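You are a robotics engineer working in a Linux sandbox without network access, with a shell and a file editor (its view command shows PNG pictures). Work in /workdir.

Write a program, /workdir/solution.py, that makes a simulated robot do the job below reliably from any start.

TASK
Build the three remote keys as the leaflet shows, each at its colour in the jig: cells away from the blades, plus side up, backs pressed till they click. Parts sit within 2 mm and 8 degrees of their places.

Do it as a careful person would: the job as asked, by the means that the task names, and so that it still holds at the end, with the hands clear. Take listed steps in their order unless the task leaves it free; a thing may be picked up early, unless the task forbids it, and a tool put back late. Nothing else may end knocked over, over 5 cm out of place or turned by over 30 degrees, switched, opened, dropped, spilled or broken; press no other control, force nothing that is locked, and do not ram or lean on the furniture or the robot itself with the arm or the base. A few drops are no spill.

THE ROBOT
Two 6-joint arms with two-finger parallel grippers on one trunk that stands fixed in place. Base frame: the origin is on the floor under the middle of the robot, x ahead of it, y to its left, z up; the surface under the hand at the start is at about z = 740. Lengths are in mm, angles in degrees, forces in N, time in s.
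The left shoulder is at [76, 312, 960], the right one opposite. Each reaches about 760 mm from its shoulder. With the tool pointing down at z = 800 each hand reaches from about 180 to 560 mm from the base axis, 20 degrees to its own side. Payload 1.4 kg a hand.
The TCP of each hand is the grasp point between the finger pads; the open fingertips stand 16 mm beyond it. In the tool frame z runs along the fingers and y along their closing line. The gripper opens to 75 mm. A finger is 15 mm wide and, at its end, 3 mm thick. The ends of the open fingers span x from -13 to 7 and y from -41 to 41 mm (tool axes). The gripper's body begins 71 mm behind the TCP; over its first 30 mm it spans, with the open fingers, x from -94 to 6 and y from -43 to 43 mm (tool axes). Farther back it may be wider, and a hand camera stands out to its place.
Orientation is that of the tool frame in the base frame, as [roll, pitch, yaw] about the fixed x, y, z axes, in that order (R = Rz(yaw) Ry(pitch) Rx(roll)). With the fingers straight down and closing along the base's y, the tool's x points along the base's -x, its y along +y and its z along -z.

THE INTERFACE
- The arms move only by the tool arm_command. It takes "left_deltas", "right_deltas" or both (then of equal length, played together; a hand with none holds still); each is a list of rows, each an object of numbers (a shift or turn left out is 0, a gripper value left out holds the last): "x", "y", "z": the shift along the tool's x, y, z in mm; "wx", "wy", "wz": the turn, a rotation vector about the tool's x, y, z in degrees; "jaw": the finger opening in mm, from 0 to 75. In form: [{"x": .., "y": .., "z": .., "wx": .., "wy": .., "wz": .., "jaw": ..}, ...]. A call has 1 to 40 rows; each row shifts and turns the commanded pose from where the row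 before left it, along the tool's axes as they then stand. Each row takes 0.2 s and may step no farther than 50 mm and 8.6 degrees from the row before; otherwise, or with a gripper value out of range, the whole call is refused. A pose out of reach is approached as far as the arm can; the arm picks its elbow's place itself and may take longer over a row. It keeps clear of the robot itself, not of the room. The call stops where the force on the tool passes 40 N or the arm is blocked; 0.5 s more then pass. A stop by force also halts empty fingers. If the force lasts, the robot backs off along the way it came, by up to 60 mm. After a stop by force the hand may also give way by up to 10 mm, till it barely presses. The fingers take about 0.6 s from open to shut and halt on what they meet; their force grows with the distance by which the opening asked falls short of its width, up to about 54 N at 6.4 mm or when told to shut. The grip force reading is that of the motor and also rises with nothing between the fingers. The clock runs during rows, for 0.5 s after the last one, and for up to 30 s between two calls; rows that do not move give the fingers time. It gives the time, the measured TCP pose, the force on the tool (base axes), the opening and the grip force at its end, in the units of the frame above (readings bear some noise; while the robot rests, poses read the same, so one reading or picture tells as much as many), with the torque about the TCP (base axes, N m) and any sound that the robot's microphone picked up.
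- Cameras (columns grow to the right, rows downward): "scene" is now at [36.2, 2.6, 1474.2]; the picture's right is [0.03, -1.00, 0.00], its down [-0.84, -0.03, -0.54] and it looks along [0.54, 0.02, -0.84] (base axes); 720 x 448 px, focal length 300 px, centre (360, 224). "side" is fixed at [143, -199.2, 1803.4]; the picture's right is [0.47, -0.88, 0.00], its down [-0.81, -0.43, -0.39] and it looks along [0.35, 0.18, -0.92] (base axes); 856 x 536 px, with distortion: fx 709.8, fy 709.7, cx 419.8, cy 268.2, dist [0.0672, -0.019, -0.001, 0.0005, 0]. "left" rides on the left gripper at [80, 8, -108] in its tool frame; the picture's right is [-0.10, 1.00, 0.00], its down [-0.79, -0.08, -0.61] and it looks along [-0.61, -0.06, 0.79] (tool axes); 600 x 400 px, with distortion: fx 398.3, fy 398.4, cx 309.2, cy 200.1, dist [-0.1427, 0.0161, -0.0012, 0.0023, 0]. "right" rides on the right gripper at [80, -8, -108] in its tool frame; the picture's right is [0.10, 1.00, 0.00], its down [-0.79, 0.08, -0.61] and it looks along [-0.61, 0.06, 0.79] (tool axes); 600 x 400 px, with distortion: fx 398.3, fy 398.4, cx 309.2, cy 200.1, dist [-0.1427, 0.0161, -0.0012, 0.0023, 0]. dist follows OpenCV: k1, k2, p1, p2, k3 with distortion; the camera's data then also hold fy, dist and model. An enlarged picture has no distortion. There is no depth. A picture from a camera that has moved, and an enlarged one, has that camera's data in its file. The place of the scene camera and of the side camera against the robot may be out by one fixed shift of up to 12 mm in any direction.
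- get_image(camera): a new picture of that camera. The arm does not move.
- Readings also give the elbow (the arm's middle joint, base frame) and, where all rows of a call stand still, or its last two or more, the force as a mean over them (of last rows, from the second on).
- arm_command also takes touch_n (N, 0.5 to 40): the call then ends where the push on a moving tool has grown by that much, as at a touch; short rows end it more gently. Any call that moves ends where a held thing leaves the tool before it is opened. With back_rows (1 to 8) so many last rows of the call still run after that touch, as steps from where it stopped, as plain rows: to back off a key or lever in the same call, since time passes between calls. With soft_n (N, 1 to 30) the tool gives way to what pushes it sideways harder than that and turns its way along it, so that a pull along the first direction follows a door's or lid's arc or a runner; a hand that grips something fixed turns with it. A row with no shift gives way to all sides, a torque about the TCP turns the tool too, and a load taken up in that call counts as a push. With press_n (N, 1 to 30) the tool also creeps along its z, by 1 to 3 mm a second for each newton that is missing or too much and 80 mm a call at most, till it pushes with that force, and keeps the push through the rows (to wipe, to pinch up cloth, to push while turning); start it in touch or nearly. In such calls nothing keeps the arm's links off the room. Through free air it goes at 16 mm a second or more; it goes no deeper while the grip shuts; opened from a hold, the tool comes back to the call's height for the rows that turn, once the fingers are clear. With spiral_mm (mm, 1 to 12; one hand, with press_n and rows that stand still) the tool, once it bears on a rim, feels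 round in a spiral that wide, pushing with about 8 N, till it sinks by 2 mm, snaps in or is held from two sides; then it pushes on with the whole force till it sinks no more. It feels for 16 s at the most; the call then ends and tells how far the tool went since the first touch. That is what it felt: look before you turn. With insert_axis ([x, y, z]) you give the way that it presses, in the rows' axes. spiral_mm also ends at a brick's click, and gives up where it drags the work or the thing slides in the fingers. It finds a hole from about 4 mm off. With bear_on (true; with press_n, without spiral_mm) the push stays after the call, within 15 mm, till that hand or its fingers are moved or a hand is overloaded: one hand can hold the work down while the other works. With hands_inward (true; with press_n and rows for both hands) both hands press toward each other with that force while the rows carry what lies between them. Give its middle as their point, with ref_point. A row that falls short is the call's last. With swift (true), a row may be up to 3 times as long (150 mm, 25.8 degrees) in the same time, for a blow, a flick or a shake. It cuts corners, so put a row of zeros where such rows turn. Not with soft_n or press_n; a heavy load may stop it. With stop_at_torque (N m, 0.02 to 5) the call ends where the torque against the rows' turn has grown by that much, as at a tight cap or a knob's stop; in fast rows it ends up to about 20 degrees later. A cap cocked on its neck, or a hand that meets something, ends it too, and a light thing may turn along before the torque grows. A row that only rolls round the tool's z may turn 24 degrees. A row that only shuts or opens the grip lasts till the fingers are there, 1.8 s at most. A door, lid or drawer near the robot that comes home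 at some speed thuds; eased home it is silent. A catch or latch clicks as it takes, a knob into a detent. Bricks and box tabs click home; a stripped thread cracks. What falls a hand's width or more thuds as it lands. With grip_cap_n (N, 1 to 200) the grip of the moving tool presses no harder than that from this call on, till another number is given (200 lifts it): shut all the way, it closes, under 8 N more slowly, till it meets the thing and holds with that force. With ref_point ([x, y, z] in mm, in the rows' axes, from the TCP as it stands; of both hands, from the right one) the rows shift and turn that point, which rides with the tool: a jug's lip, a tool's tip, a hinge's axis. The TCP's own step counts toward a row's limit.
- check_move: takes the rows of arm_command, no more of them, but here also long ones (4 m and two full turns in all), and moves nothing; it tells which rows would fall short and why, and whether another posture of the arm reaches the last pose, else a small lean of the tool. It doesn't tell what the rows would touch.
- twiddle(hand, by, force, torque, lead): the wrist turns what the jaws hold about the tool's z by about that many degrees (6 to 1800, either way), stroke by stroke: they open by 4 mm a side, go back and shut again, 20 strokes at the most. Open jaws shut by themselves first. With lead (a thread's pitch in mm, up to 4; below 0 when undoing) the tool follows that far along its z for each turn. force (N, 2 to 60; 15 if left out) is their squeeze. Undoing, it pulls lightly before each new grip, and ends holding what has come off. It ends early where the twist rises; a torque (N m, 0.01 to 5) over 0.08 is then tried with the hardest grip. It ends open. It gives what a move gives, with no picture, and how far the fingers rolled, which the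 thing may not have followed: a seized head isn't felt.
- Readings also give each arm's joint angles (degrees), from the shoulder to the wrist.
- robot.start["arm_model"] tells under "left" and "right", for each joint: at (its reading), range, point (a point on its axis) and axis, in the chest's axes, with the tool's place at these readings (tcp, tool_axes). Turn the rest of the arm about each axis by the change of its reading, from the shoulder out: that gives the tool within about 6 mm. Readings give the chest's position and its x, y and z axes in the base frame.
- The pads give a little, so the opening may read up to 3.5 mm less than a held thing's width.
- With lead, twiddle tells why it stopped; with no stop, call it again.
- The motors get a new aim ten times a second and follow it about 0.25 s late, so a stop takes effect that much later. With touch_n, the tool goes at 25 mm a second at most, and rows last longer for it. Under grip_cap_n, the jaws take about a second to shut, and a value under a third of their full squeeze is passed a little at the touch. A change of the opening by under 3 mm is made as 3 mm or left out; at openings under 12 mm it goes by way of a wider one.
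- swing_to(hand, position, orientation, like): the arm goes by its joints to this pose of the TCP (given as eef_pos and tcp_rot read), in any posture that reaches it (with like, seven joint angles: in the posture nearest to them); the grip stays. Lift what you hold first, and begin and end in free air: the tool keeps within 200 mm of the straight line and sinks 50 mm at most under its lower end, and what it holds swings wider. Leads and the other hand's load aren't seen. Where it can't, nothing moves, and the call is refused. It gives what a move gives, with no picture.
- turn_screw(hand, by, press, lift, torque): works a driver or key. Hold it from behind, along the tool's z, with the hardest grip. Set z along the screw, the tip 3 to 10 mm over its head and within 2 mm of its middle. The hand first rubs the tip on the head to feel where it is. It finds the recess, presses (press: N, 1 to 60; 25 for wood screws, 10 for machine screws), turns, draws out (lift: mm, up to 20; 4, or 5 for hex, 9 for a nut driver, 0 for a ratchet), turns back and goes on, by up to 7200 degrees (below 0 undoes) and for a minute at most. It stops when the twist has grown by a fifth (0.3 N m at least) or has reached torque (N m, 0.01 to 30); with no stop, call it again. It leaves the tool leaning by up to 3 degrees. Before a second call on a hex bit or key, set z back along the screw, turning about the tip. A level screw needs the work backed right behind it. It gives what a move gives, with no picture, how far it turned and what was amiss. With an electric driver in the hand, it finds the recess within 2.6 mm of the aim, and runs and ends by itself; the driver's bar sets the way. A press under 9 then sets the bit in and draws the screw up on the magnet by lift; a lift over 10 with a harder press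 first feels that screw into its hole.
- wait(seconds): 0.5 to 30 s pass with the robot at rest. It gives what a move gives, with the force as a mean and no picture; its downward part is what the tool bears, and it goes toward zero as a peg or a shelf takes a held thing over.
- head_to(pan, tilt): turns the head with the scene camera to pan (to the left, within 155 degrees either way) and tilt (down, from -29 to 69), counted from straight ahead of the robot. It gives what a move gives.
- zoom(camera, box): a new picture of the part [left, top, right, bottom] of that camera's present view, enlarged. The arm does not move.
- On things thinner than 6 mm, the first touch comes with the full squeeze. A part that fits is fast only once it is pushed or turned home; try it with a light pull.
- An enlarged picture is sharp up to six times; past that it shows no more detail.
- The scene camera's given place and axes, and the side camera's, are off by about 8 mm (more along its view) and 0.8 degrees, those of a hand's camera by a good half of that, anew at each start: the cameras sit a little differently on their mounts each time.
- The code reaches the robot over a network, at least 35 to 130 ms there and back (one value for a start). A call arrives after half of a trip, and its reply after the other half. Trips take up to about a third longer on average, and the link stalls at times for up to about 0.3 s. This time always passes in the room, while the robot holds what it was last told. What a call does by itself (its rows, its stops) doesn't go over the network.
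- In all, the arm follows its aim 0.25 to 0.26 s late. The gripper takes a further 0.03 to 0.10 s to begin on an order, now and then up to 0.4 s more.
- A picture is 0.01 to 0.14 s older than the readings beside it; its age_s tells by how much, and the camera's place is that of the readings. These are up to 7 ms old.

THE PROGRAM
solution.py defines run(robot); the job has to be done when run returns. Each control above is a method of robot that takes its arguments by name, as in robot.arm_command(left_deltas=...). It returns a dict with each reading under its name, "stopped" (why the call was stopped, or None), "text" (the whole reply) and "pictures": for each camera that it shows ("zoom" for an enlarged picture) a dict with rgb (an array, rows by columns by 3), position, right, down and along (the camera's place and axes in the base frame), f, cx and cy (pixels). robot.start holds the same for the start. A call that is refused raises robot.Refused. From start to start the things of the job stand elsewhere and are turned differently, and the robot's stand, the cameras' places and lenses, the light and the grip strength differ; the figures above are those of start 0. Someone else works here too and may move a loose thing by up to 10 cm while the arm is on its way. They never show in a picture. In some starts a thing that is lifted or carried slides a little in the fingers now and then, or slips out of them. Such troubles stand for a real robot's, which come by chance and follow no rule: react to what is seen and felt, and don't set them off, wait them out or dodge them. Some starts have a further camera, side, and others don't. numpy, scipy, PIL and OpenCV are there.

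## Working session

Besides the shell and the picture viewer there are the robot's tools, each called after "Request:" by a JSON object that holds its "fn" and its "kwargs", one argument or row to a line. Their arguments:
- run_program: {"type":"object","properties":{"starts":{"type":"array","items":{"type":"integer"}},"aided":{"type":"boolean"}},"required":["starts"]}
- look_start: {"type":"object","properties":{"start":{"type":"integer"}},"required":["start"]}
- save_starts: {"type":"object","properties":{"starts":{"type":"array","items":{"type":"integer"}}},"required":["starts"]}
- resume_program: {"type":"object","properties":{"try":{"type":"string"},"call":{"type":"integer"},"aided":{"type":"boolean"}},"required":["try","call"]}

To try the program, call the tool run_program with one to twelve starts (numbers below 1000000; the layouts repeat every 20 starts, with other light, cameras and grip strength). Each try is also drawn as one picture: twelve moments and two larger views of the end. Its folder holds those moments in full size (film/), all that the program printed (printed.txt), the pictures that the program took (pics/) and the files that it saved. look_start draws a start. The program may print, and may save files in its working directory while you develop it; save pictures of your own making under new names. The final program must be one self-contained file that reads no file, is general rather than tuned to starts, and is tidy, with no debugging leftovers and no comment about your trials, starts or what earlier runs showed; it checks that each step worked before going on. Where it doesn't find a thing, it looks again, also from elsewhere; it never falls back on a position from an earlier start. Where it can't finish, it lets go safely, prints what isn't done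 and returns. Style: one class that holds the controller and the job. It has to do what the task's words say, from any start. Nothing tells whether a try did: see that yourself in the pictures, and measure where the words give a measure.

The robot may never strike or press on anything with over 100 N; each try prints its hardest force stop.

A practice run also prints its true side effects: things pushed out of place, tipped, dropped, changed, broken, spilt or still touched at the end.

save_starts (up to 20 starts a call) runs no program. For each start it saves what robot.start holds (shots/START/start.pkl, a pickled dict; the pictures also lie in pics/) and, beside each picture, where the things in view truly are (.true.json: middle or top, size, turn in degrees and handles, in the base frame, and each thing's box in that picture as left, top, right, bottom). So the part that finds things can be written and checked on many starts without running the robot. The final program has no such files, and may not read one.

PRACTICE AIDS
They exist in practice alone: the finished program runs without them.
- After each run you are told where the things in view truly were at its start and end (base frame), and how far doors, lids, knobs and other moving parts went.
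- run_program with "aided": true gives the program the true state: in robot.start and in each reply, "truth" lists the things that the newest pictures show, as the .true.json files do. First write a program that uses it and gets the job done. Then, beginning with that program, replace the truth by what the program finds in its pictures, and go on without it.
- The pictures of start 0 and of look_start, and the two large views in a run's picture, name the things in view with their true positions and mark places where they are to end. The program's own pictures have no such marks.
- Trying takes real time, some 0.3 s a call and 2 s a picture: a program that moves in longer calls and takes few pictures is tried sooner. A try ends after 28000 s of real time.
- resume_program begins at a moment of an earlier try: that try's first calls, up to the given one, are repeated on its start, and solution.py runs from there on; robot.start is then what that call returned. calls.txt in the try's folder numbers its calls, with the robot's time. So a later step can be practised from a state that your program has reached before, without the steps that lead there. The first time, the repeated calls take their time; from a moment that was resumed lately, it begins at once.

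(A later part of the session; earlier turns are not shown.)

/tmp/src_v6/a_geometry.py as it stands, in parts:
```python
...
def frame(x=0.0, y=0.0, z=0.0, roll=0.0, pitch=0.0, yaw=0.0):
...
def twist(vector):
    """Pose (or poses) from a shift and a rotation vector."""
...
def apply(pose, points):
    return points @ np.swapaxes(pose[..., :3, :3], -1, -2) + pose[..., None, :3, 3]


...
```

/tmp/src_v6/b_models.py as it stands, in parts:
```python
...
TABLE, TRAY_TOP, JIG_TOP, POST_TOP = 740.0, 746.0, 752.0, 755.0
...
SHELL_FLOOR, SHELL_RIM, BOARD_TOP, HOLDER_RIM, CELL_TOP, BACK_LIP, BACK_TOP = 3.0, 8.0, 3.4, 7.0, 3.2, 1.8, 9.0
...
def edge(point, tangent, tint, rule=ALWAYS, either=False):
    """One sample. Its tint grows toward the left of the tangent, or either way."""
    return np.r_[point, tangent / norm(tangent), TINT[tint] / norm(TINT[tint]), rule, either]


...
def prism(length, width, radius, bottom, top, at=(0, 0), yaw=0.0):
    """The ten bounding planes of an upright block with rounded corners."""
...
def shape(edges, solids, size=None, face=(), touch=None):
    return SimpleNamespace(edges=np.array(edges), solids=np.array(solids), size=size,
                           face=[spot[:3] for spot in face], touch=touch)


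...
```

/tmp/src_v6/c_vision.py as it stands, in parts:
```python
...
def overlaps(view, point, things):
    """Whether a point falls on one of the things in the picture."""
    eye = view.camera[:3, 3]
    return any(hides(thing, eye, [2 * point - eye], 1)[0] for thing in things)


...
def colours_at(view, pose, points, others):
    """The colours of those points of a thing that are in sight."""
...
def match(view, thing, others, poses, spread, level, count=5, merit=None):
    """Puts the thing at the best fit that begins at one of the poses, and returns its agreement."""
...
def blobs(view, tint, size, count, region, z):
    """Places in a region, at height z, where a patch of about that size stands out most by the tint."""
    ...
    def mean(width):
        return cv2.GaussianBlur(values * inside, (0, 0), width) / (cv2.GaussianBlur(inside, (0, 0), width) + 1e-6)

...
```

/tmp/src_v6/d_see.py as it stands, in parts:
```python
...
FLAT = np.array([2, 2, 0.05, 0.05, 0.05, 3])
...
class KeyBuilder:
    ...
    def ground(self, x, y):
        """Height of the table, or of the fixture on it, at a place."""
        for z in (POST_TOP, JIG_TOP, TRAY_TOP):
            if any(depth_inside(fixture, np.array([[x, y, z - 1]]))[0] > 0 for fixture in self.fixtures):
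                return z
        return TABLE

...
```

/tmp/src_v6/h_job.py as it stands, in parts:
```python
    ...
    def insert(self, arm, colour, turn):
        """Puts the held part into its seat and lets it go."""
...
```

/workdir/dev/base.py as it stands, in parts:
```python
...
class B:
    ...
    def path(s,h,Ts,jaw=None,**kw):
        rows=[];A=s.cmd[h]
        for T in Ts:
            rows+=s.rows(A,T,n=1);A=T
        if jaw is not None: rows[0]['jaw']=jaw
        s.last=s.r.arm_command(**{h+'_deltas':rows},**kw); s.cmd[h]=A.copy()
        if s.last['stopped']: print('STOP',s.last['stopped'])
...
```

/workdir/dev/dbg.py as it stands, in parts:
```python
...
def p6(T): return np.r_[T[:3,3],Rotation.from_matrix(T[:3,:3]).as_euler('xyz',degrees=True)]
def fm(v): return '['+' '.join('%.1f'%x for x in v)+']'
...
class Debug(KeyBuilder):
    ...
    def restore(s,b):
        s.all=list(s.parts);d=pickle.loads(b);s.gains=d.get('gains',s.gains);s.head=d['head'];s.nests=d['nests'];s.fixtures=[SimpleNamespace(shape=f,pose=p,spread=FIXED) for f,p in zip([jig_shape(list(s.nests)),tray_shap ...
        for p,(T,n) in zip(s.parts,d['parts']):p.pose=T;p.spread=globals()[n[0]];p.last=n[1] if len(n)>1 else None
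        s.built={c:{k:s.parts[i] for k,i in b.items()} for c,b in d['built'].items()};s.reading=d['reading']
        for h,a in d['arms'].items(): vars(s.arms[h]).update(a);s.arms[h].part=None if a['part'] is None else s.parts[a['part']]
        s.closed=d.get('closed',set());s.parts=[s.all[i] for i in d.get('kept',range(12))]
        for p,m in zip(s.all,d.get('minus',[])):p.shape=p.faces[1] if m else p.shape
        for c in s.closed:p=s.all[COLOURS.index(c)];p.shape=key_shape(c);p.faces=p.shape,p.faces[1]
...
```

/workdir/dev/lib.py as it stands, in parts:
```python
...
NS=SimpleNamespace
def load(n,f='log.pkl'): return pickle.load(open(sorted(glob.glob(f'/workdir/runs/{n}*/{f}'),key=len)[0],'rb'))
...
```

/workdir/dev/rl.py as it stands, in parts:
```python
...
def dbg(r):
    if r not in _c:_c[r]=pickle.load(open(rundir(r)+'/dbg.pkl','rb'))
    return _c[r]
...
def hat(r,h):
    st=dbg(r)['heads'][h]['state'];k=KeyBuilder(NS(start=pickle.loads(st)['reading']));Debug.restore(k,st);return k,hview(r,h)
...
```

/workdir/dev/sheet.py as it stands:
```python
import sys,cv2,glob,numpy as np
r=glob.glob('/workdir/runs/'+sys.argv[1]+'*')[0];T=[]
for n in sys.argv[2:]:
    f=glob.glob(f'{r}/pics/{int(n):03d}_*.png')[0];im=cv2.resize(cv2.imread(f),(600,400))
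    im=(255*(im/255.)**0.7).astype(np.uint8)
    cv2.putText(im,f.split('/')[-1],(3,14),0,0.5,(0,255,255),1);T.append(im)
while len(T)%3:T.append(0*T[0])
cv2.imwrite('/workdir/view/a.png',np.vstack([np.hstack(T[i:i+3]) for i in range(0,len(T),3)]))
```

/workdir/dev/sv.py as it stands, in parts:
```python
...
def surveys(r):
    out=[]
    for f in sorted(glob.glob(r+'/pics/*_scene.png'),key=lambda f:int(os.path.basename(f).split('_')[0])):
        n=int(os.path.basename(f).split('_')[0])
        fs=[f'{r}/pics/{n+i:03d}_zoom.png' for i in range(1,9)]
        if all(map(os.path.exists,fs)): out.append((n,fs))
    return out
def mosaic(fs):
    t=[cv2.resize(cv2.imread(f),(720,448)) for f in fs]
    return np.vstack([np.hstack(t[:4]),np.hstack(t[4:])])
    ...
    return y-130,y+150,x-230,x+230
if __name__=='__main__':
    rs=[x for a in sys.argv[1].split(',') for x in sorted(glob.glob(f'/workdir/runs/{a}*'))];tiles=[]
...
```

View /workdir/view/a.png

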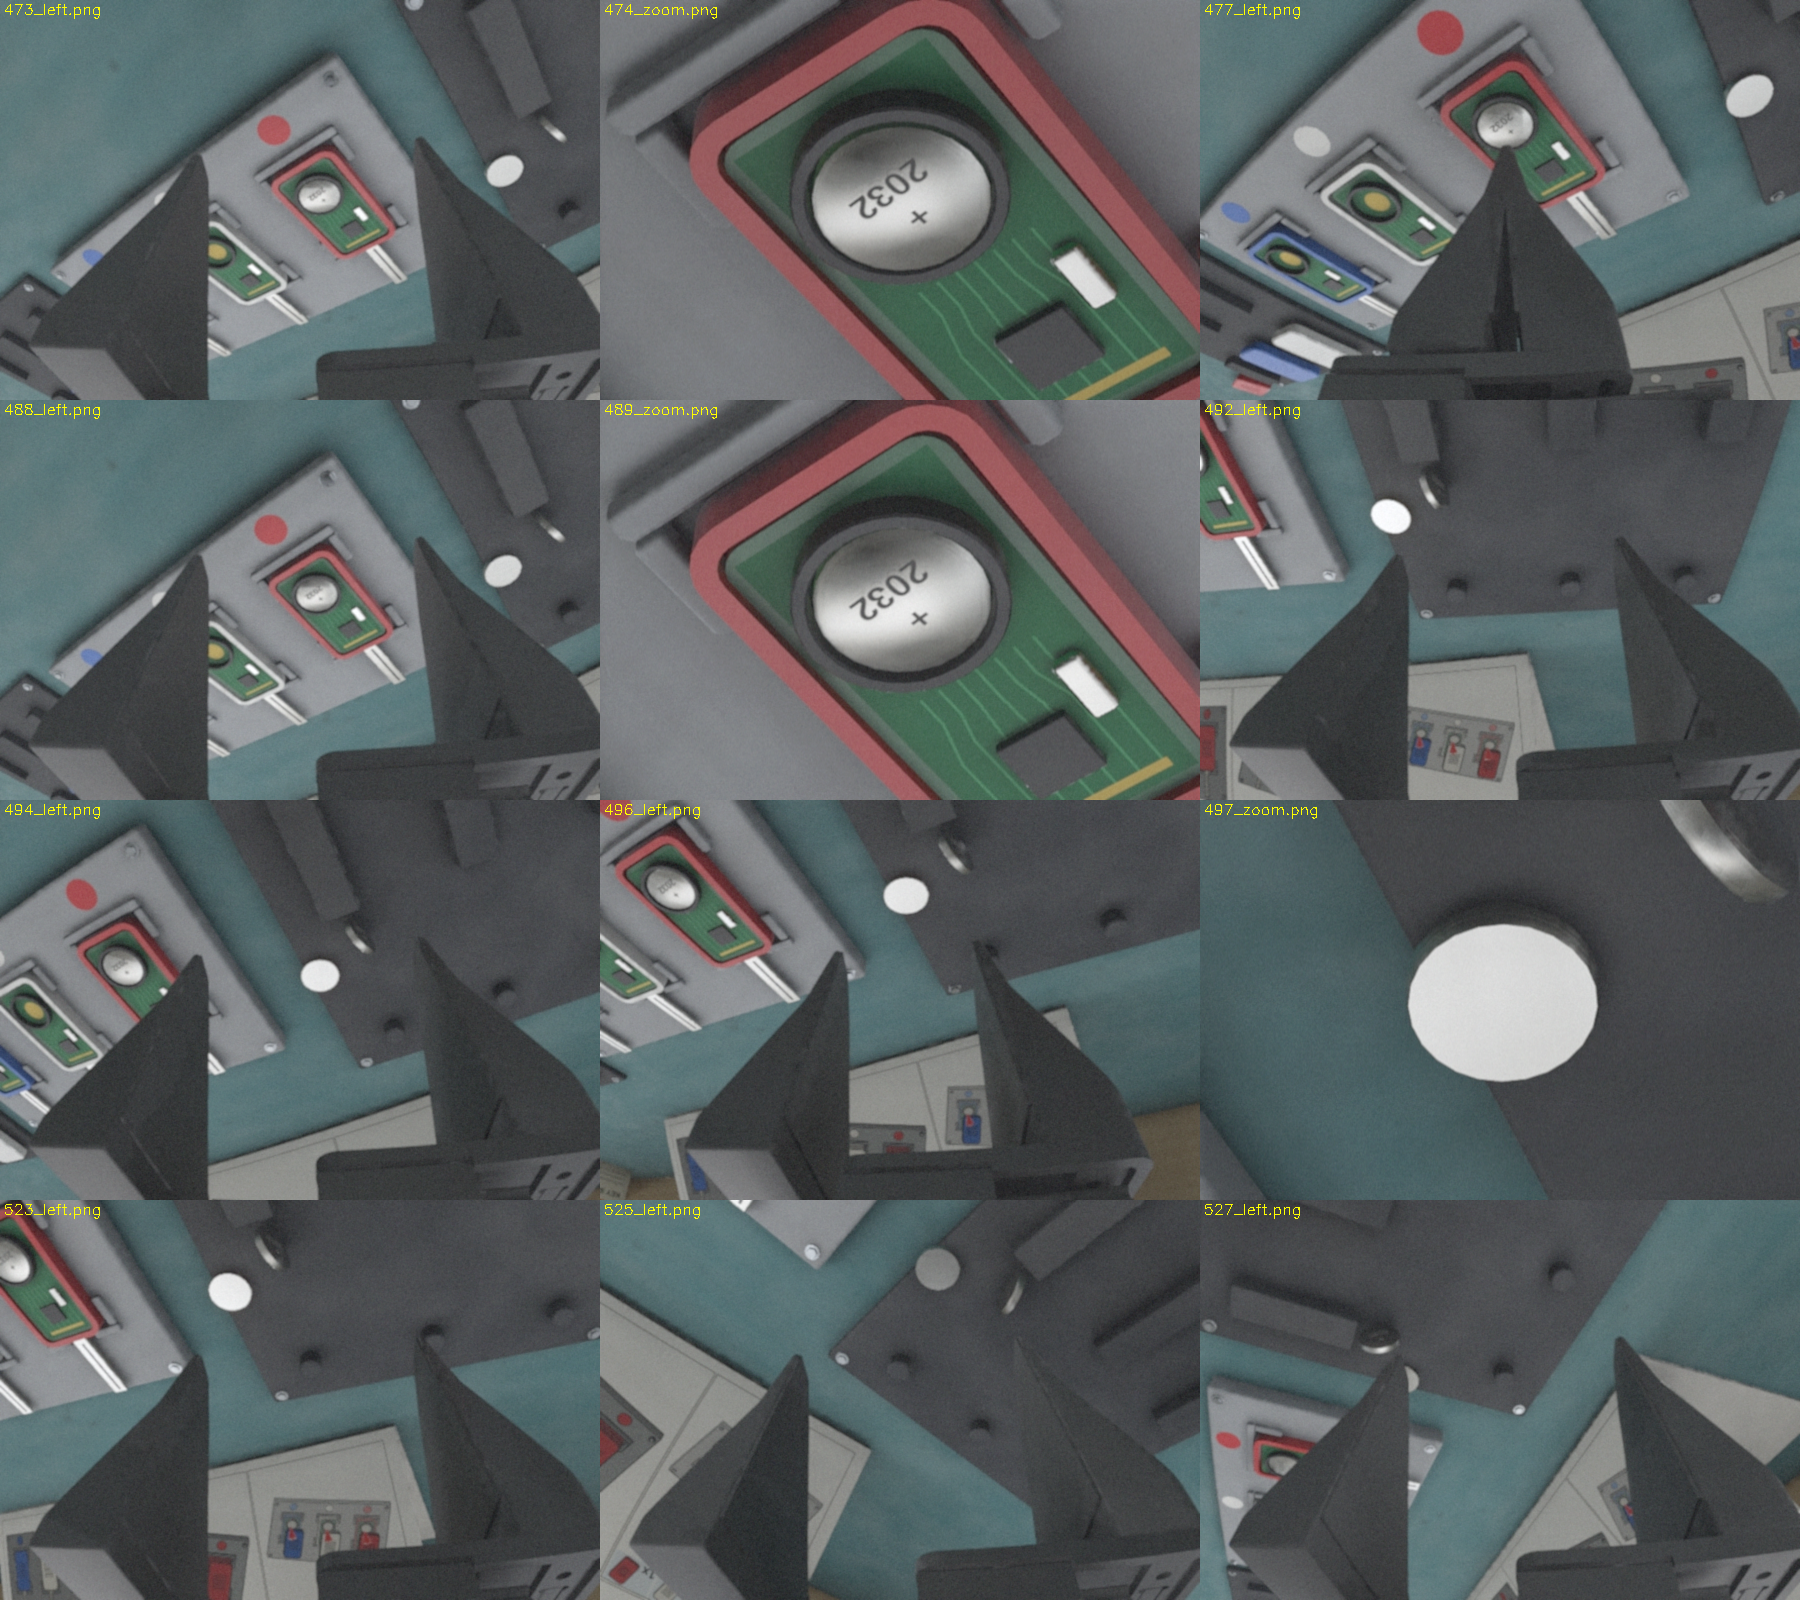

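```bash
cd /workdir; python3 dev/sheet.py 066_start202 300 301 303 306 316 319 336 348 351 370 398 401 403 405 411; sed -n 270,310p runs/066_start202/calls.txt | tr '\n' ';'
```

```text
270 272.0 s zoom;271 273.3 s arm_command;272 273.4 s get_image;273 274.3 s arm_command;274 275.1 s arm_command;275 275.1 s get_image;276 276.0 s arm_command;277 276.7 s arm_command;278 277.5 s arm_command;279 278.3 s arm_command;280 279.1 s arm_command;281 279.9 s arm_command;282 280.7 s arm_command;283 281.4 s arm_command;284 281.5 s get_image;285 283.0 s arm_command;286 285.4 s arm_command;287 285.4 s get_image;288 286.8 s arm_command;289 288.4 s arm_command;290 289.2 s swing_to;291 290.0 s swing_to;292 294.6 s arm_command;293 294.6 s get_image;294 294.7 s zoom;295 294.8 s zoom;296 294.9 s zoom;297 294.9 s zoom;298 295.0 s zoom;299 295.1 s zoom;300 295.1 s zoom;301 295.2 s zoom;302 300.8 s arm_command;303 300.9 s get_image;304 307.0 s arm_command;305 307.1 s get_image;306 313.9 s arm_command;307 314.0 s get_image;308 319.2 s arm_command;309 322.8 s arm_command;310 322.8 s get_image;
```

View /workdir/view/a.png

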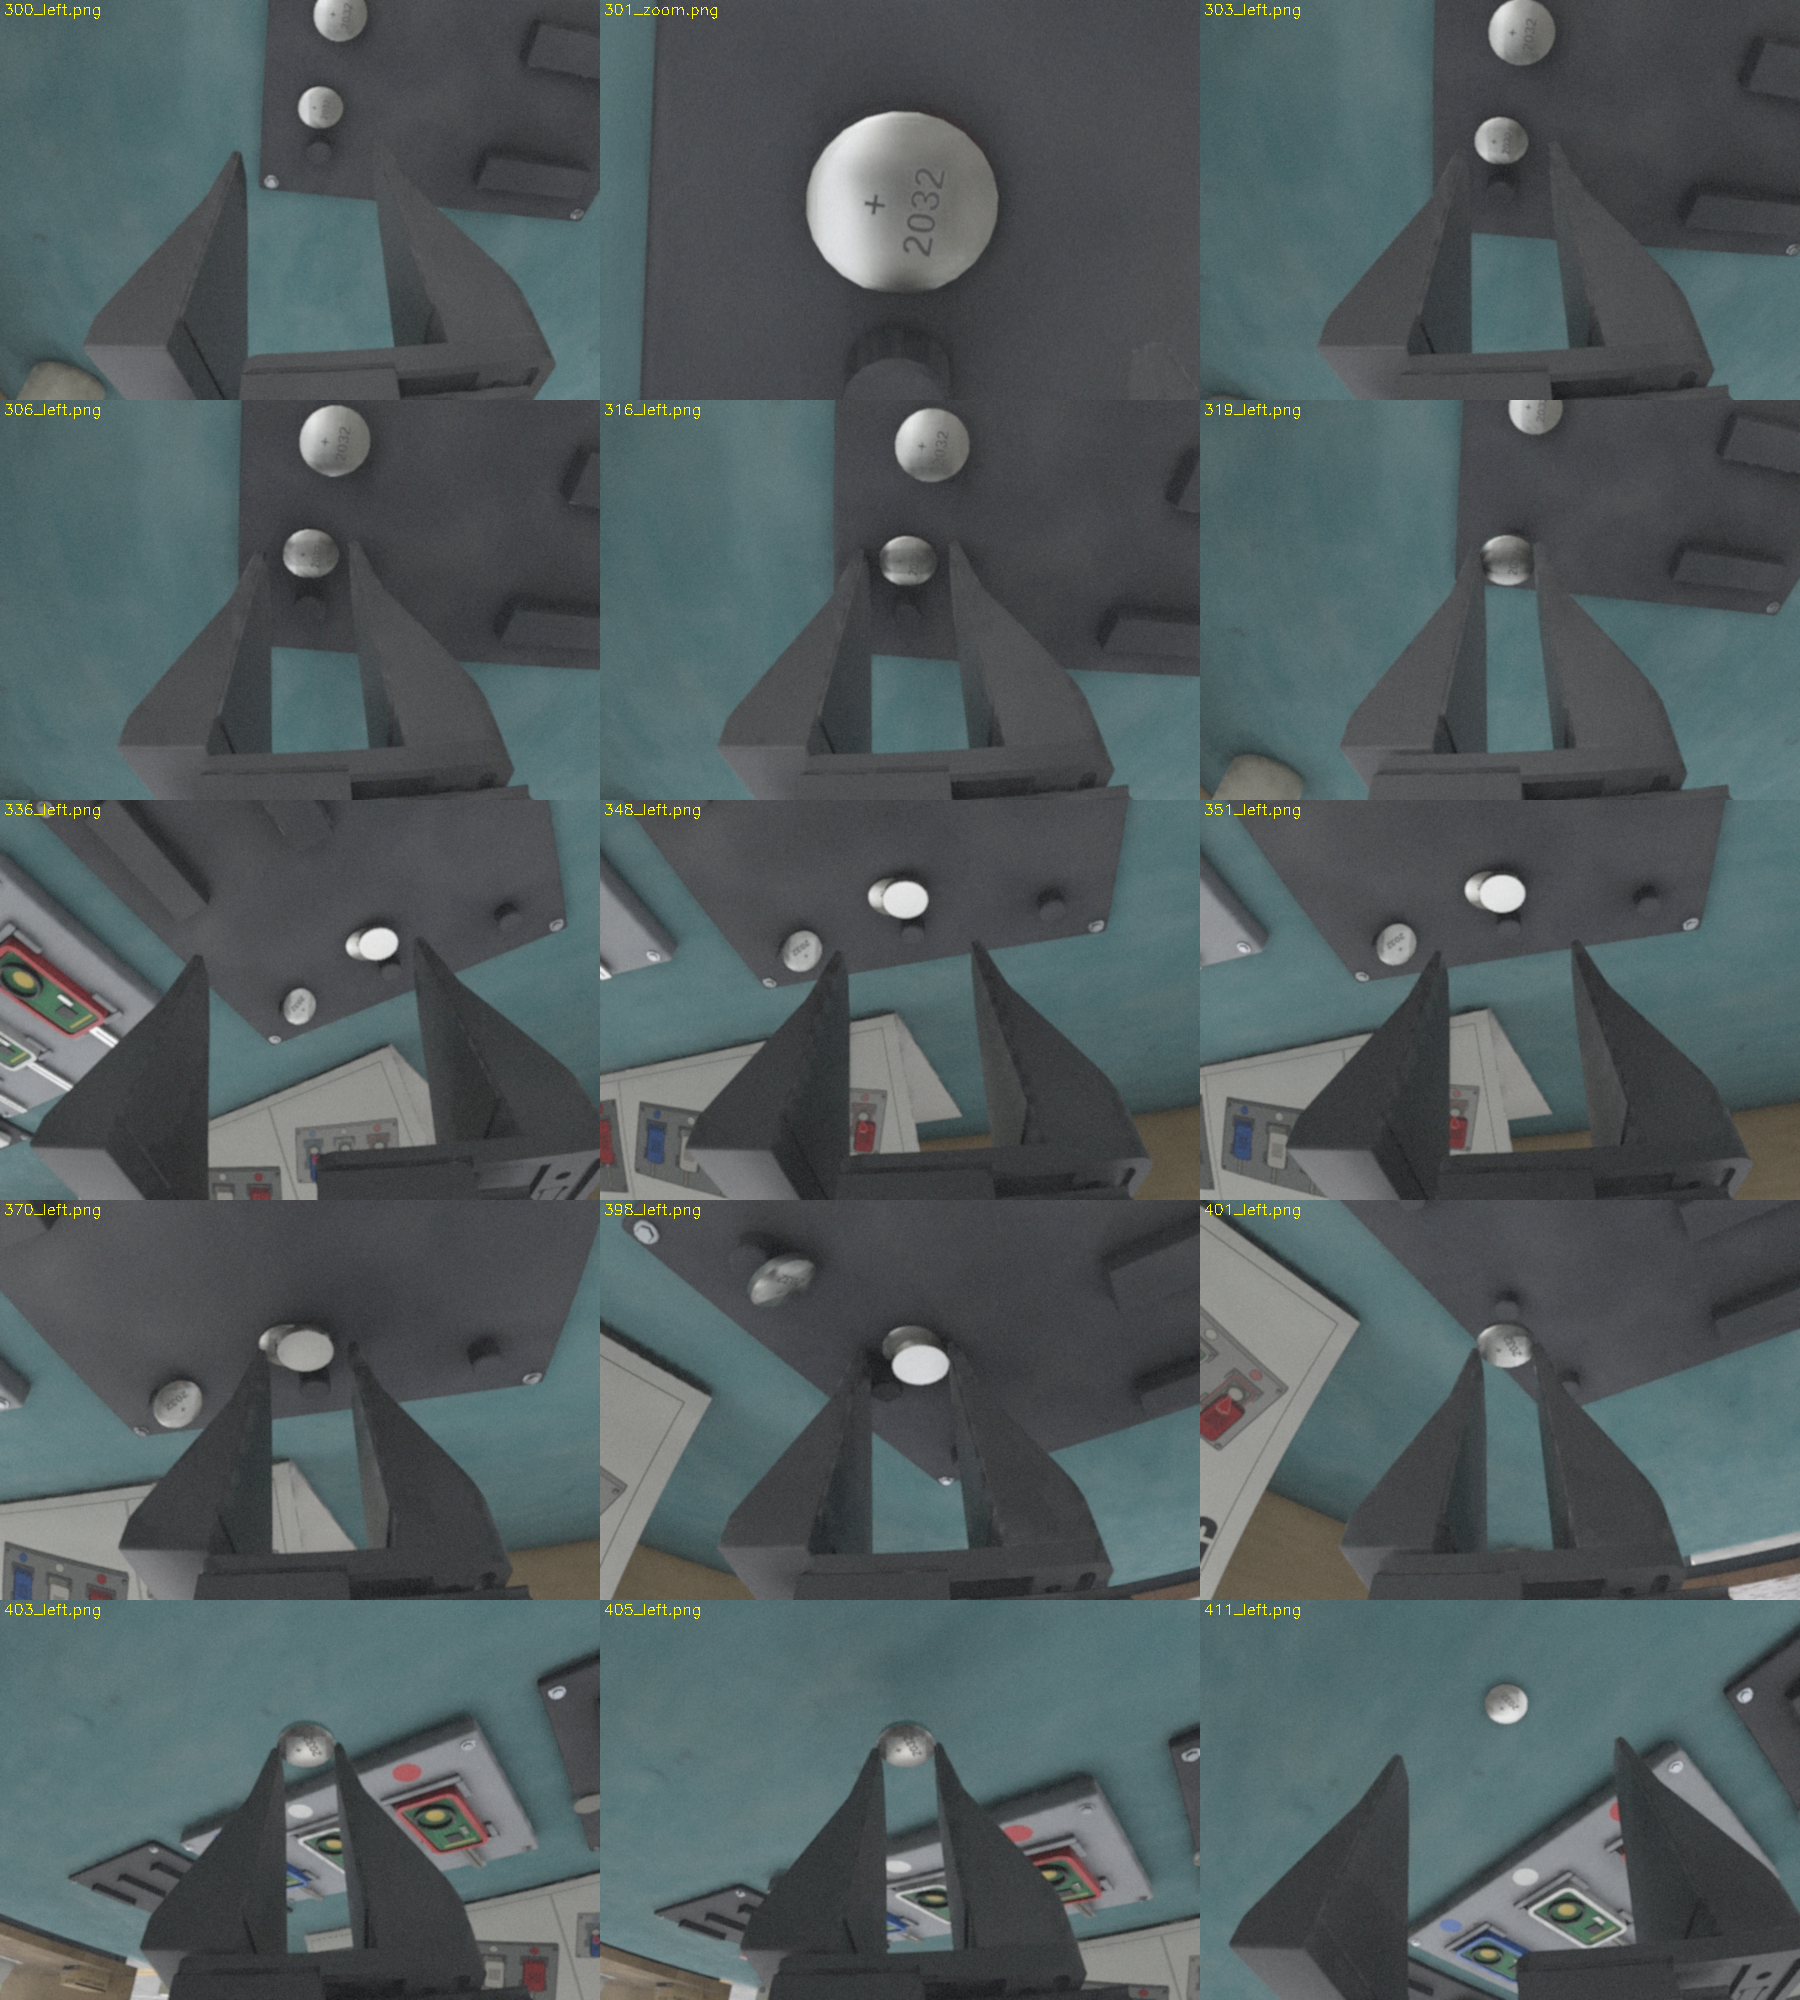

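```bash
cd /workdir; cat dev/dbg.py; cat dev/m1.py; cat dev/m3.py; cat dev/m2.py; python3 - <<'E'
import sys;sys.path.insert(0,'dev')
from sv import *
S=surveys('/workdir/runs/066_start202')
print([s[0] for s in S])
m=mosaic(S[-3][1]);print(m.shape)
c=m[250:600,620:1520]
cv2.imwrite('view/a.png',cv2.resize((255*(c/255.)**0.7).astype(np.uint8),None,fx=2,fy=2,interpolation=cv2.INTER_CUBIC))
E
```

```text
import pickle,os,time,traceback
Trouble=(RuntimeError,ValueError)
np.set_printoptions(precision=1,suppress=True,linewidth=200)
def p6(T): return np.r_[T[:3,3],Rotation.from_matrix(T[:3,:3]).as_euler('xyz',degrees=True)]
def fm(v): return '['+' '.join('%.1f'%x for x in v)+']'
def draw(im,view,things,others,sc=1):
    for t in things:
        e=seen_edges(view,t,others)
        if not len(e):continue
        u,n=project_edges(view,inv(view.camera)@t.pose,e);gp,s=edge_gaps(view,u,n,e,2)
        for a,b,k in zip((u+.5)*sc-.5,n,(abs(gp)<.8)&(s>3)):
            d=b[::-1]*[1,-1]*1.3;cv2.line(im,tuple(((a-d)*16).astype(int)),tuple(((a+d)*16).astype(int)),(0,255,255) if k else (255,0,255),1,cv2.LINE_AA,4)
class Spy:
    def __init__(s,r): s.r=r;s.start=r.start;s.Refused=r.Refused;s.n=globals().get('N0',0);s.pic=None;s.truth=None;s.calls=[];s.f=open('log.txt','w');s.depth=0
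    def log(s,*a): print(s.n,' '*s.depth,*a,file=s.f,flush=True)
    def __getattr__(s,name):
        def f(**k):
            s.n+=1;r=getattr(s.r,name)(**k)
            if r.get('pictures'): s.pic=list(r['pictures'].values())[0];s.truth=r.get('truth')
            if 'time' in r and 'left_eef_pos' in r: s.calls.append((s.n,{a:b for a,b in r.items() if a not in('pictures','truth')},{h:a.aim.copy() for h,a in s.k.arms.items()}))
            if r.get('stopped'): s.log('STOPPED',r['stopped'])
            for l in r['text'].split('\n'):
                if any(w in l.lower() for w in('sound','click','thud','heard')): s.log('SOUND',l,[a for a in r if 'left' not in a and 'right' not in a])
            return r
        return f
class Debug(KeyBuilder):
    def __init__(s,robot):
        super().__init__(Spy(robot));s.robot.k=s;s.log=s.robot.log;s.all=list(s.parts);s.zooms={};s.looks={};s.states={};s.heads={}
    def state(s):
        return pickle.dumps(dict(gains=s.gains,head=s.head,fix=[f.pose for f in s.fixtures],nests=s.nests,parts=[(p.pose,[n for n in('FIXED','FLAT','FREE','LEANING','SEEN') if globals()[n] is p.spread]+[p.last]) for p in s.all],minus=[overturned(p) for p in s.all],closed=s.closed,kept=[s.ix(p) for p in s.parts],
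          built={c:{k:s.ix(p) for k,p in b.items()} for c,b in s.built.items()},arms={h:{**vars(a),'part':s.ix(a.part)} for h,a in s.arms.items()},reading={a:b for a,b in s.reading.items() if a not in('pictures','truth','text','arm_model')}))
    def ix(s,p): return None if p is None else [q is p for q in s.all].index(True)
    def restore(s,b):
        s.all=list(s.parts);d=pickle.loads(b);s.gains=d.get('gains',s.gains);s.head=d['head'];s.nests=d['nests'];s.fixtures=[SimpleNamespace(shape=f,pose=p,spread=FIXED) for f,p in zip([jig_shape(list(s.nests)),tray_shape(LEFT_POSTS),tray_shape(RIGHT_POSTS)],d['fix'])];s.jig=s.fixtures[0]
        for p,(T,n) in zip(s.parts,d['parts']):p.pose=T;p.spread=globals()[n[0]];p.last=n[1] if len(n)>1 else None
        s.built={c:{k:s.parts[i] for k,i in b.items()} for c,b in d['built'].items()};s.reading=d['reading']
        for h,a in d['arms'].items(): vars(s.arms[h]).update(a);s.arms[h].part=None if a['part'] is None else s.parts[a['part']]
        s.closed=d.get('closed',set());s.parts=[s.all[i] for i in d.get('kept',range(12))]
        for p,m in zip(s.all,d.get('minus',[])):p.shape=p.faces[1] if m else p.shape
        for c in s.closed:p=s.all[COLOURS.index(c)];p.shape=key_shape(c);p.faces=p.shape,p.faces[1]
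    def head_view(s,*a):
        v=super().head_view(*a);cv2.imwrite(f'h{s.robot.n:04d}.png',v.image[:,:,::-1].clip(0,255).round().astype(np.uint8))
        s.heads[s.robot.n]=dict(state=s.state() if s.nests else None,view={a:b for a,b in vars(v).items() if a not in('image','gradients')},truth=s.robot.truth);return v
    def locate_hand(s,arm,picture):
        T=s.tool(arm);v=super().locate_hand(arm,picture);s.lv=v;v.jump=offset(T,s.tool(arm));return v
    def look(s,arm,part=None,colour=None):
        parts=[part] if part else [];ot=[]
        st=s.state();s.lv=None;s.held_view=None;n=s.robot.n+1
        try: return super().look(arm,part,colour)
        finally:
            p=s.robot.pic;v=s.lv;im=cv2.resize((255*(p['rgb'][:,:,::-1]/255.)**.7).astype(np.uint8),None,fx=1.5,fy=1.5,interpolation=cv2.INTER_CUBIC);o='look '+arm.hand[0]
            s.looks[n]=dict(state=st,hand=arm.hand,parts=[s.ix(q) for q in parts],colour=colour,cam={a:b for a,b in p.items() if a!='rgb'},q=s.joints(arm),tool=s.tool(arm),share=getattr(v,'share',None),truth=s.robot.truth)
            cv2.imwrite(f'r{n:04d}.png',p['rgb'][:,:,::-1])
            if v is not None:
                ot=s.things()+[s.gripper(arm,s.tool(arm))];draw(im,v,[t for t in s.things() if t is not arm.part],ot,1.5)
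                o+=' cam %.2f/%d/%d'%getattr(v,'share',(0,0,0))+' jump %.1f %.1f'%(norm(v.jump[:3]),norm(v.jump[3:]))
            if s.held_view:
                hv,h,f=s.held_view;draw(im,hv,[h],f,1.5);o+=' held %.2f '%hv.share+fm(p6(frame(pitch=180)@h.pose))+(' at '+fm(p6(arm.part.pose)) if arm.part and arm.part.pose is not None else '')
            for q in parts if v else []: o+=f' {q.kind} '+('LOST' if q.pose is None else '%.2f '%agreement(v,q,ot)[0]+fm(p6(q.pose))+'F'*(q.spread is FLAT)+'-'*overturned(q))
            s.log(o);cv2.imwrite(f'o{n:04d}.jpg',im,[1,88])
    def servo(s,arm,goal,tolerance,point=TIP,*a,**k):
        n=super().servo(arm,goal,tolerance,point,*a,**k);T=s.tool(arm)
        s.log('servo',n,'left',fm(np.r_[((T-goal)@point)[:3],Rotation.from_matrix(T[:3,:3]@goal[:3,:3].T).as_rotvec(degrees=True)]),'F',fm(s.reading[arm.hand+'_ft_force']));return n
    def set_jaw(s,arm,o):
        super().set_jaw(arm,o);s.log('jaw %.1f'%o,s.reading[arm.hand+'_opening'],s.reading[arm.hand+'_gripper_force'])
    def plan(s,part,seat,*a):
        t=time.time();r=super().plan(part,seat,*a)
        if r[1]: T=part.pose@r[2].pose;s.log('plan %.0f'%r[0],r[1].hand,'turn',r[3],'tool',fm(p6(T@frame(pitch=180))),'w',r[2].width,'%.1fs'%(time.time()-t))
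        return r
    def finish(s):
        pickle.dump(dict(zooms=s.zooms,heads=s.heads,looks=s.looks,states=s.states,calls=s.robot.calls),open('dbg.pkl','wb'))
def _wrap(name):
    def f(s,*a,**k):
        if s.nests: s.states.setdefault(s.robot.n,s.state())
        s.log(name.upper(),*[getattr(x,'hand',None) or (f'{x.kind}{s.ix(x)}' if hasattr(x,'kind') else x if isinstance(x,(str,int)) else '') for x in a]);s.robot.depth+=1
        try: return getattr(KeyBuilder,name)(s,*a,**k)
        except Trouble as e: s.log('TROUBLE',name,e);raise
        finally:
            s.robot.depth-=1
            if s.nests: s.states[s.robot.n]=s.state()
    f.__name__=name;setattr(Debug,name,f)
for _n in('pick','set_down','insert','survey','calibrate','snap_on','tuck_in','nudge','fit_part','recover','let_go','turn_over','drag','search'):
    if hasattr(KeyBuilder,_n):_wrap(_n)
def run(robot):
    k=Debug(robot)
    try: main(k)
    except Exception: print(traceback.format_exc()[-700:]);k.log(traceback.format_exc())
    finally: k.finish()
def main(k):
    k.build()
# fault injection: drops parts in mid-carry
def main(k):
    rng=np.random.default_rng(int(sum(k.robot.start['left_eef_pos'])*10+k.robot.start['pictures']['scene']['rgb'].sum())+7);done={}
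    real=k.robot.r.arm_command
    def arm_command(**a):
        for arm in k.arms.values():
            rows=a.get(arm.hand+'_deltas')
            if rows and arm.part and len(rows)>5 and forward(arm.hand,arm.aim)[2,3]>795 and done.get(k.ix(arm.part),0)<1 and rng.random()<(.45 if arm.part.kind=='cell' else .15)*(1.6 if sum(abs(r.get('x',0))+abs(r.get('y',0)) for r in rows)>60 else .4):
                done[k.ix(arm.part)]=1;i=int(rng.integers(len(rows)//3,len(rows)));rows[i]['jaw']=min(arm.width+4,75)
                k.log('INJECT',arm.part.kind,i,len(rows))
                r=dict(real(**{arm.hand+'_deltas':rows[:i+1]+[{},{},{'jaw':arm.jaw},{},{}]}));r['stopped']='injected';return r
        return real(**a)
    k.robot.r=SimpleNamespace(**{n:getattr(k.robot.r,n) for n in('get_image','zoom','swing_to','head_to')},arm_command=arm_command)
    k.build()
def main(k):
    k.restore(STATE);k.prepare=lambda:None;k.build()
[5, 163, 175, 290, 326, 513, 546, 798, 844, 897, 951, 993, 1005]
(896, 2880, 3)
```

View /workdir/view/a.png

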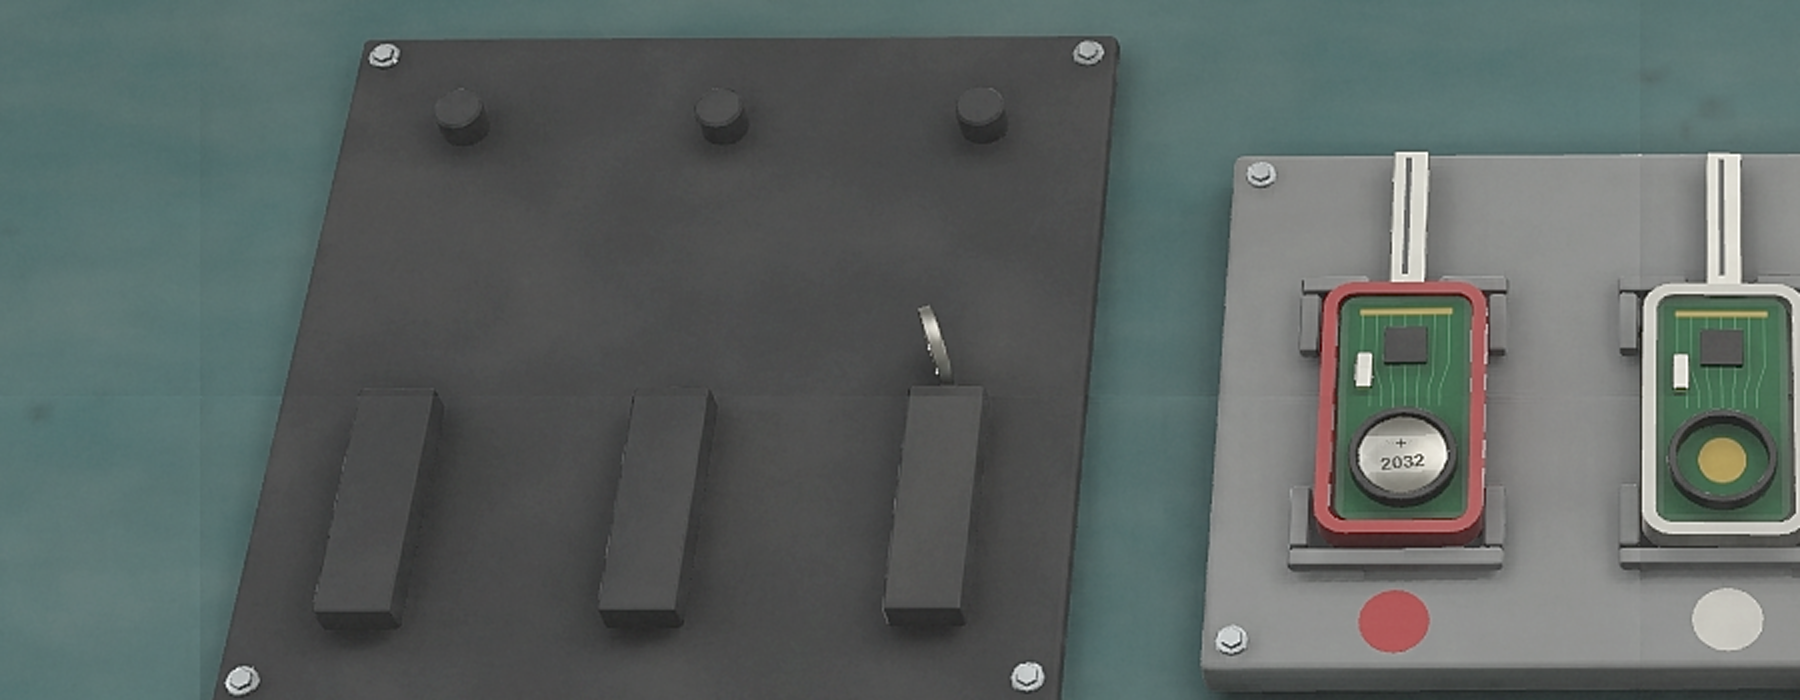

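```bash
cd /workdir; export OMP_NUM_THREADS=1; cat > /tmp/st.py <<'E'
import glob,pickle,numpy as np,os
tot=0
for f in sorted(glob.glob('/workdir/runs/0[3-6]*/dbg.pkl')):
    try: d=pickle.load(open(f,'rb'))
    except Exception as e: continue
    tot+=1
    out=[]
    for n,h in d.get('heads',{}).items():
        for t in h.get('truth') or []:
            if 'cell' in t['name'] and 72<t.get('tilt',0)<108: out.append((n,'H',np.round(t['centre']).astype(int).tolist(),int(t['tilt'])))
    L=[]
    for n,h in d.get('looks',{}).items():
        for t in h.get('truth') or []:
            if 'cell' in t['name'] and 72<t.get('tilt',0)<108 and t['centre'][2]<775: L.append((n,np.round(t['centre']).astype(int).tolist(),int(t['tilt'])))
    if out or L: print(f.split('/')[-2],out[:2],len(out),L[:1],len(L))
print(tot)
E
python3 /tmp/st.py; ls dev
```

```text
034_start41 [(140, 'H', [369, -1, 750], 90)] 1 [(126, [369, -1, 750], 90)] 15
034_start42 [] 0 [(344, [350, 10, 750], 90)] 3
034_start45 [(326, 'H', [345, 8, 750], 90), (349, 'H', [345, 8, 750], 90)] 2 [(312, [345, 8, 750], 90)] 9
035_start42 [(417, 'H', [563, 227, 756], 90), (484, 'H', [563, 227, 756], 90)] 10 [(419, [563, 227, 756], 90)] 77
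056_start157 [(445, 'H', [549, 88, 762], 90), (693, 'H', [549, 88, 762], 90)] 19 [(447, [549, 88, 762], 90)] 282
061_start157 [] 0 [(1057, [549, 88, 762], 90)] 1
156
base.py
bl.py
bt.py
bv.py
calib1.pkl
calib1.py
calib2.py
calib_core.py
ck.py
cl.py
dbg.py
dr.py
e.py
e1.py
e2.py
e3.py
e4.py
e5.py
e6.py
e7.py
e8.py
e9.py
ed.py
final.py
final_v1.py
final_v2.py
gd.py
gd2.py
hf.py
hp.py
hv.py
kin.py
kin0.py
ks.py
lg
lib.py
m1.py
m2.py
m3.py
m4.py
m5.py
m6.py
mk.py
mp.py
mv.py
ov.py
ov2.py
ph.py
ph2.py
pr.py
pr2.py
q1.py
q2.py
q3.py
rl.py
sheet.py
sm
sv.py
sw.py
t.py
t1.py
t2.py
t3.py
t4.py
t5.py
tr.py
util.py
x.py
x1.py
zz.py
```

```bash
cd /workdir; cat dev/lib.py; cat dev/hv.py | head -30; cat dev/ed.py
```

```text
import sys,glob,pickle,time,json
sys.path.insert(0,'/workdir/dev')
from sheet import sheet,gam
_s=''.join(open(_f).read() for _f in sorted(glob.glob('/workdir/src/[a-y]_*.py')));open('/workdir/view/all.py','w').write(_s);exec(compile(_s,'/workdir/view/all.py','exec'))
np.set_printoptions(precision=2,suppress=True,linewidth=170)
NS=SimpleNamespace
def load(n,f='log.pkl'): return pickle.load(open(sorted(glob.glob(f'/workdir/runs/{n}*/{f}'),key=len)[0],'rb'))
def overlay(view,things,others=None,sc=1,box=None,g=.7):
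    im=gam(np.clip(view.image[:,:,::-1],0,255),g);o=np.zeros(2)
    if box is not None:
        box=[int(max(b,0)) for b in box];im=im[box[1]:box[3],box[0]:box[2]];o=np.array(box[:2])
    im=cv2.resize(im,None,fx=sc,fy=sc,interpolation=cv2.INTER_CUBIC)
    for t in things:
        e=seen_edges(view,t,things if others is None else others)
        if not len(e):continue
        u,n=project_edges(view,inv(view.camera)@t.pose,e);gp,s=edge_gaps(view,u,n,e,2)
        for a,b,k in zip((u-o+.5)*sc-.5,n,(abs(gp)<.8)&(s>3)):
            d=b[::-1]*[1,-1]*(1+sc*.7);cv2.line(im,tuple(((a-d)*16).astype(int)),tuple(((a+d)*16).astype(int)),(0,255,255) if k else (255,0,255),1,cv2.LINE_AA,4)
    return im
def around(view,t,r,sc,things=None,others=None):
    u=project(view,apply(inv(view.camera)@t.pose,np.array([[0,0,4.]])))[0];return overlay(view,[t] if things is None else things,others,sc,[u[0]-r,u[1]-r,u[0]+r,u[1]+r])
def p6(T): return np.r_[T[:3,3],Rotation.from_matrix(T[:3,:3]).as_euler('xyz',degrees=True)]
def fm(v): return '['+' '.join('%.1f'%x for x in v)+']'
# hv.py cols RUN:n:x,y ... : head pictures round a place, with the state after the survey
from rl import *
ims=[];lab=[]
for a in sys.argv[2:]:
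    r,n,xy=a.split(':');n=int(n);D=dbg(r);n=min(D['heads'],key=lambda m:abs(m-n));H=D['heads'][n]
    v=NS(**H['view'],image=cv2.imread(f'{rundir(r)}/h{n:04d}.png')[:,:,::-1].astype(np.float32),gradients={})
    k=KeyBuilder(NS(start=pickle.loads(H['state'])['reading']));Debug.restore(k,D['states'][n]);v.camera=k.head
    ims.append(around(v,NS(pose=frame(*eval(xy),752)),150,1.5,k.things()[3:],k.things()));lab.append(f'{r[4:]} {n}')
sheet(ims,int(sys.argv[1]),'/workdir/view/a.png',1,lab)
import glob
def rep(a,b,n=1):
    hits=[f for f in sorted(glob.glob('/workdir/src/*.py')) if a in open(f).read()]
    assert sum(open(f).read().count(a) for f in hits)==n,(a[:60],hits)
    for f in hits:
        s=open(f).read();open(f,'w').write(s.replace(a,b))
def put(name,text):
    "replace a function or method"
    import re
    for f in sorted(glob.glob('/workdir/src/*.py')):
        s=open(f).read();m=re.search(r'^( *)def '+name+r'\(',s,re.M)
        if m:
            ind=len(m.group(1));e=re.search(r'\n\n+(?= {0,%d}\S)'%ind,s[m.start():]);end=m.start()+e.start() if e else len(s.rstrip('\n'))
            open(f,'w').write(s[:m.start()]+text.strip('\n')+s[end:] if text.strip() else s[:m.start()].rstrip('\n')+s[end:]);return
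    raise KeyError(name)
def add(f,text): 
    f=glob.glob(f'/workdir/src/{f}_*.py')[0];s=open(f).read();open(f,'w').write(s.rstrip('\n')+'\n\n'+text.strip('\n')+'\n\n')
```

View /workdir/view/a.png

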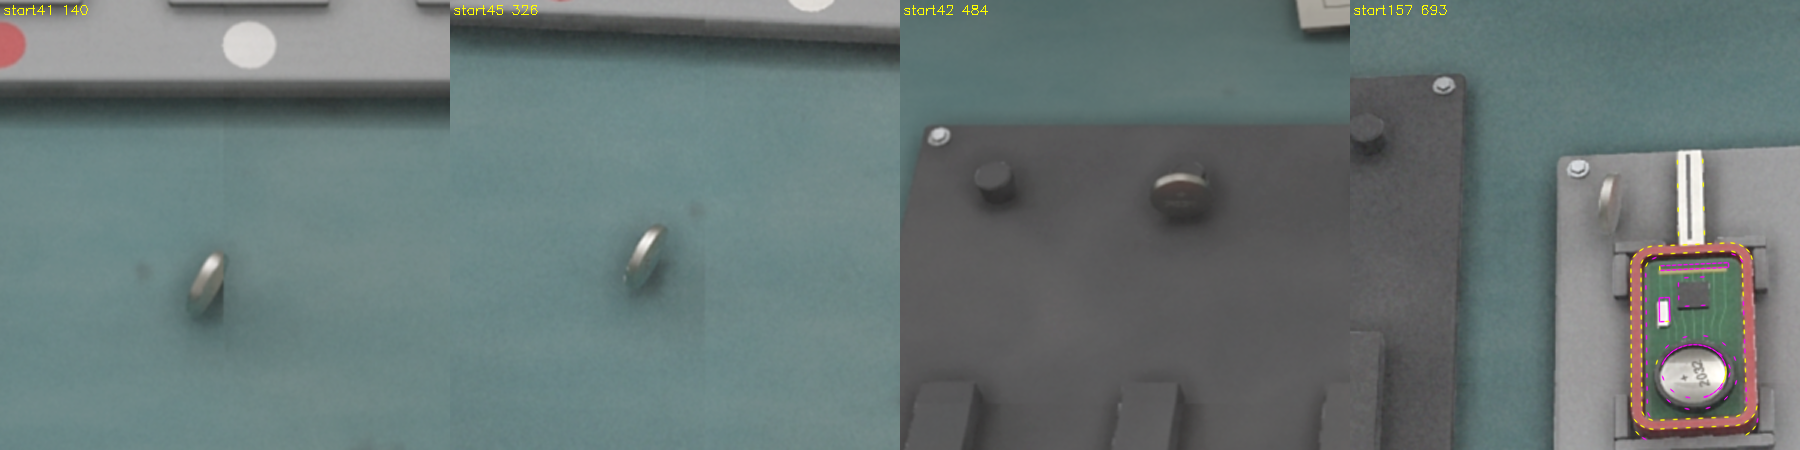

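```bash
cd /workdir/dev; export OMP_NUM_THREADS=1; cat > se.py <<'E'
from rl import *
def rim_shape(span=48):
    edges = [edge((spot @ [0, side * CELL_TOP / 2, 10, 1])[:3], -side * spot[:3, 0], "white")
             for spot in [frame(z=10, pitch=angle) for angle in range(-span, span+1, 8)] for side in (1, -1)]
    return shape(edges, [prism(14, 1, 0, 0, 14)])
RIM=rim_shape()
def standing(k,view):
    res=[]
    known=[p for p in k.parts if p.pose is not None]
    def region(points): return np.all(abs(apply(inv(k.jig.pose), points)+[30,0,0]) < [200, 450, 50], -1)
    for rank,spot in enumerate(blobs(view,"white",10,150,region,POST_TOP+10)):
        if overlaps(view,spot,known): continue
        eye=view.camera[:3,3];z=k.ground(*spot[:2]);x,y,_=eye+(spot-eye)*(z+20-eye[2])/(spot[2]-eye[2])
        t=NS(shape=RIM)
        poses=frame(x,y,z)@twist(k.rng.normal(size=(1500,6))*[2.5,2.5,0,0,0,90])
        sh=match(view,t,[],poses,FLAT,1,2)
        c=lambda ys:colours_at(view,t.pose,[(x,y,20) for x in(-4,0,4) for y in ys],[]).mean(1)
        res.append((sh,rank,t.pose,c([0]).mean()/max(c([3.5]).mean(),c([-3.5]).mean())))
    return sorted(res,key=lambda r:-r[0])
if __name__=='__main__':
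  for r,n,xy in [('034_start41',140,(369,-1)),('034_start45',326,(345,8)),('035_start42',484,(563,227)),('056_start157',693,(549,88))]:
    D=dbg(r);k,v=hat(r,n);Debug.restore(k,D['states'][n]);v.camera=k.head
    t=time.time();R=standing(k,v);print(r,xy,len(R),'%.1fs'%(time.time()-t))
    for s,rank,T,c in R[:5]:print('   %.2f'%s,rank,fm(p6(T)[[0,1,2,5]]),'%.2f'%c)
E
python3 se.py
```

```text
034_start41 (369, -1) 98 2.0s
   0.83 48 [352.4 4.9 740.0 152.1] 1.95
   0.58 27 [542.9 97.3 752.0 104.7] 1.10
   0.53 41 [626.1 159.4 740.0 12.5] 1.01
   0.49 26 [544.0 -111.5 752.0 -100.9] 1.04
   0.49 110 [505.3 -149.9 740.0 -0.4] 0.87
034_start45 (345, 8) 97 2.0s
   0.75 50 [338.7 16.5 740.0 149.4] 2.02
   0.54 98 [432.9 1.6 752.0 -179.3] 1.00
   0.52 45 [582.9 111.7 746.0 79.3] 1.32
   0.49 25 [568.8 -188.8 746.0 -85.6] 1.16
   0.49 60 [437.5 81.1 752.0 -2.0] 0.98
035_start42 (563, 227) 118 2.2s
   0.90 59 [575.0 209.4 746.0 -88.3] 2.47
   0.78 133 [459.6 22.8 755.0 -1.2] 1.16
   0.55 15 [427.6 -145.0 740.0 33.8] 1.30
   0.50 95 [453.1 0.5 752.0 -0.3] 1.01
   0.48 98 [450.2 -78.2 752.0 178.9] 0.92
056_start157 (549, 88) 118 2.3s
   0.76 49 [533.0 -13.1 752.0 -80.9] 2.42
   0.58 6 [447.5 -138.3 740.0 81.4] 0.71
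   0.56 47 [476.6 -138.8 752.0 4.0] 1.01
   0.55 45 [514.5 89.3 752.0 1.3] 0.95
   0.54 24 [563.6 83.2 752.0 108.8] 1.37
```

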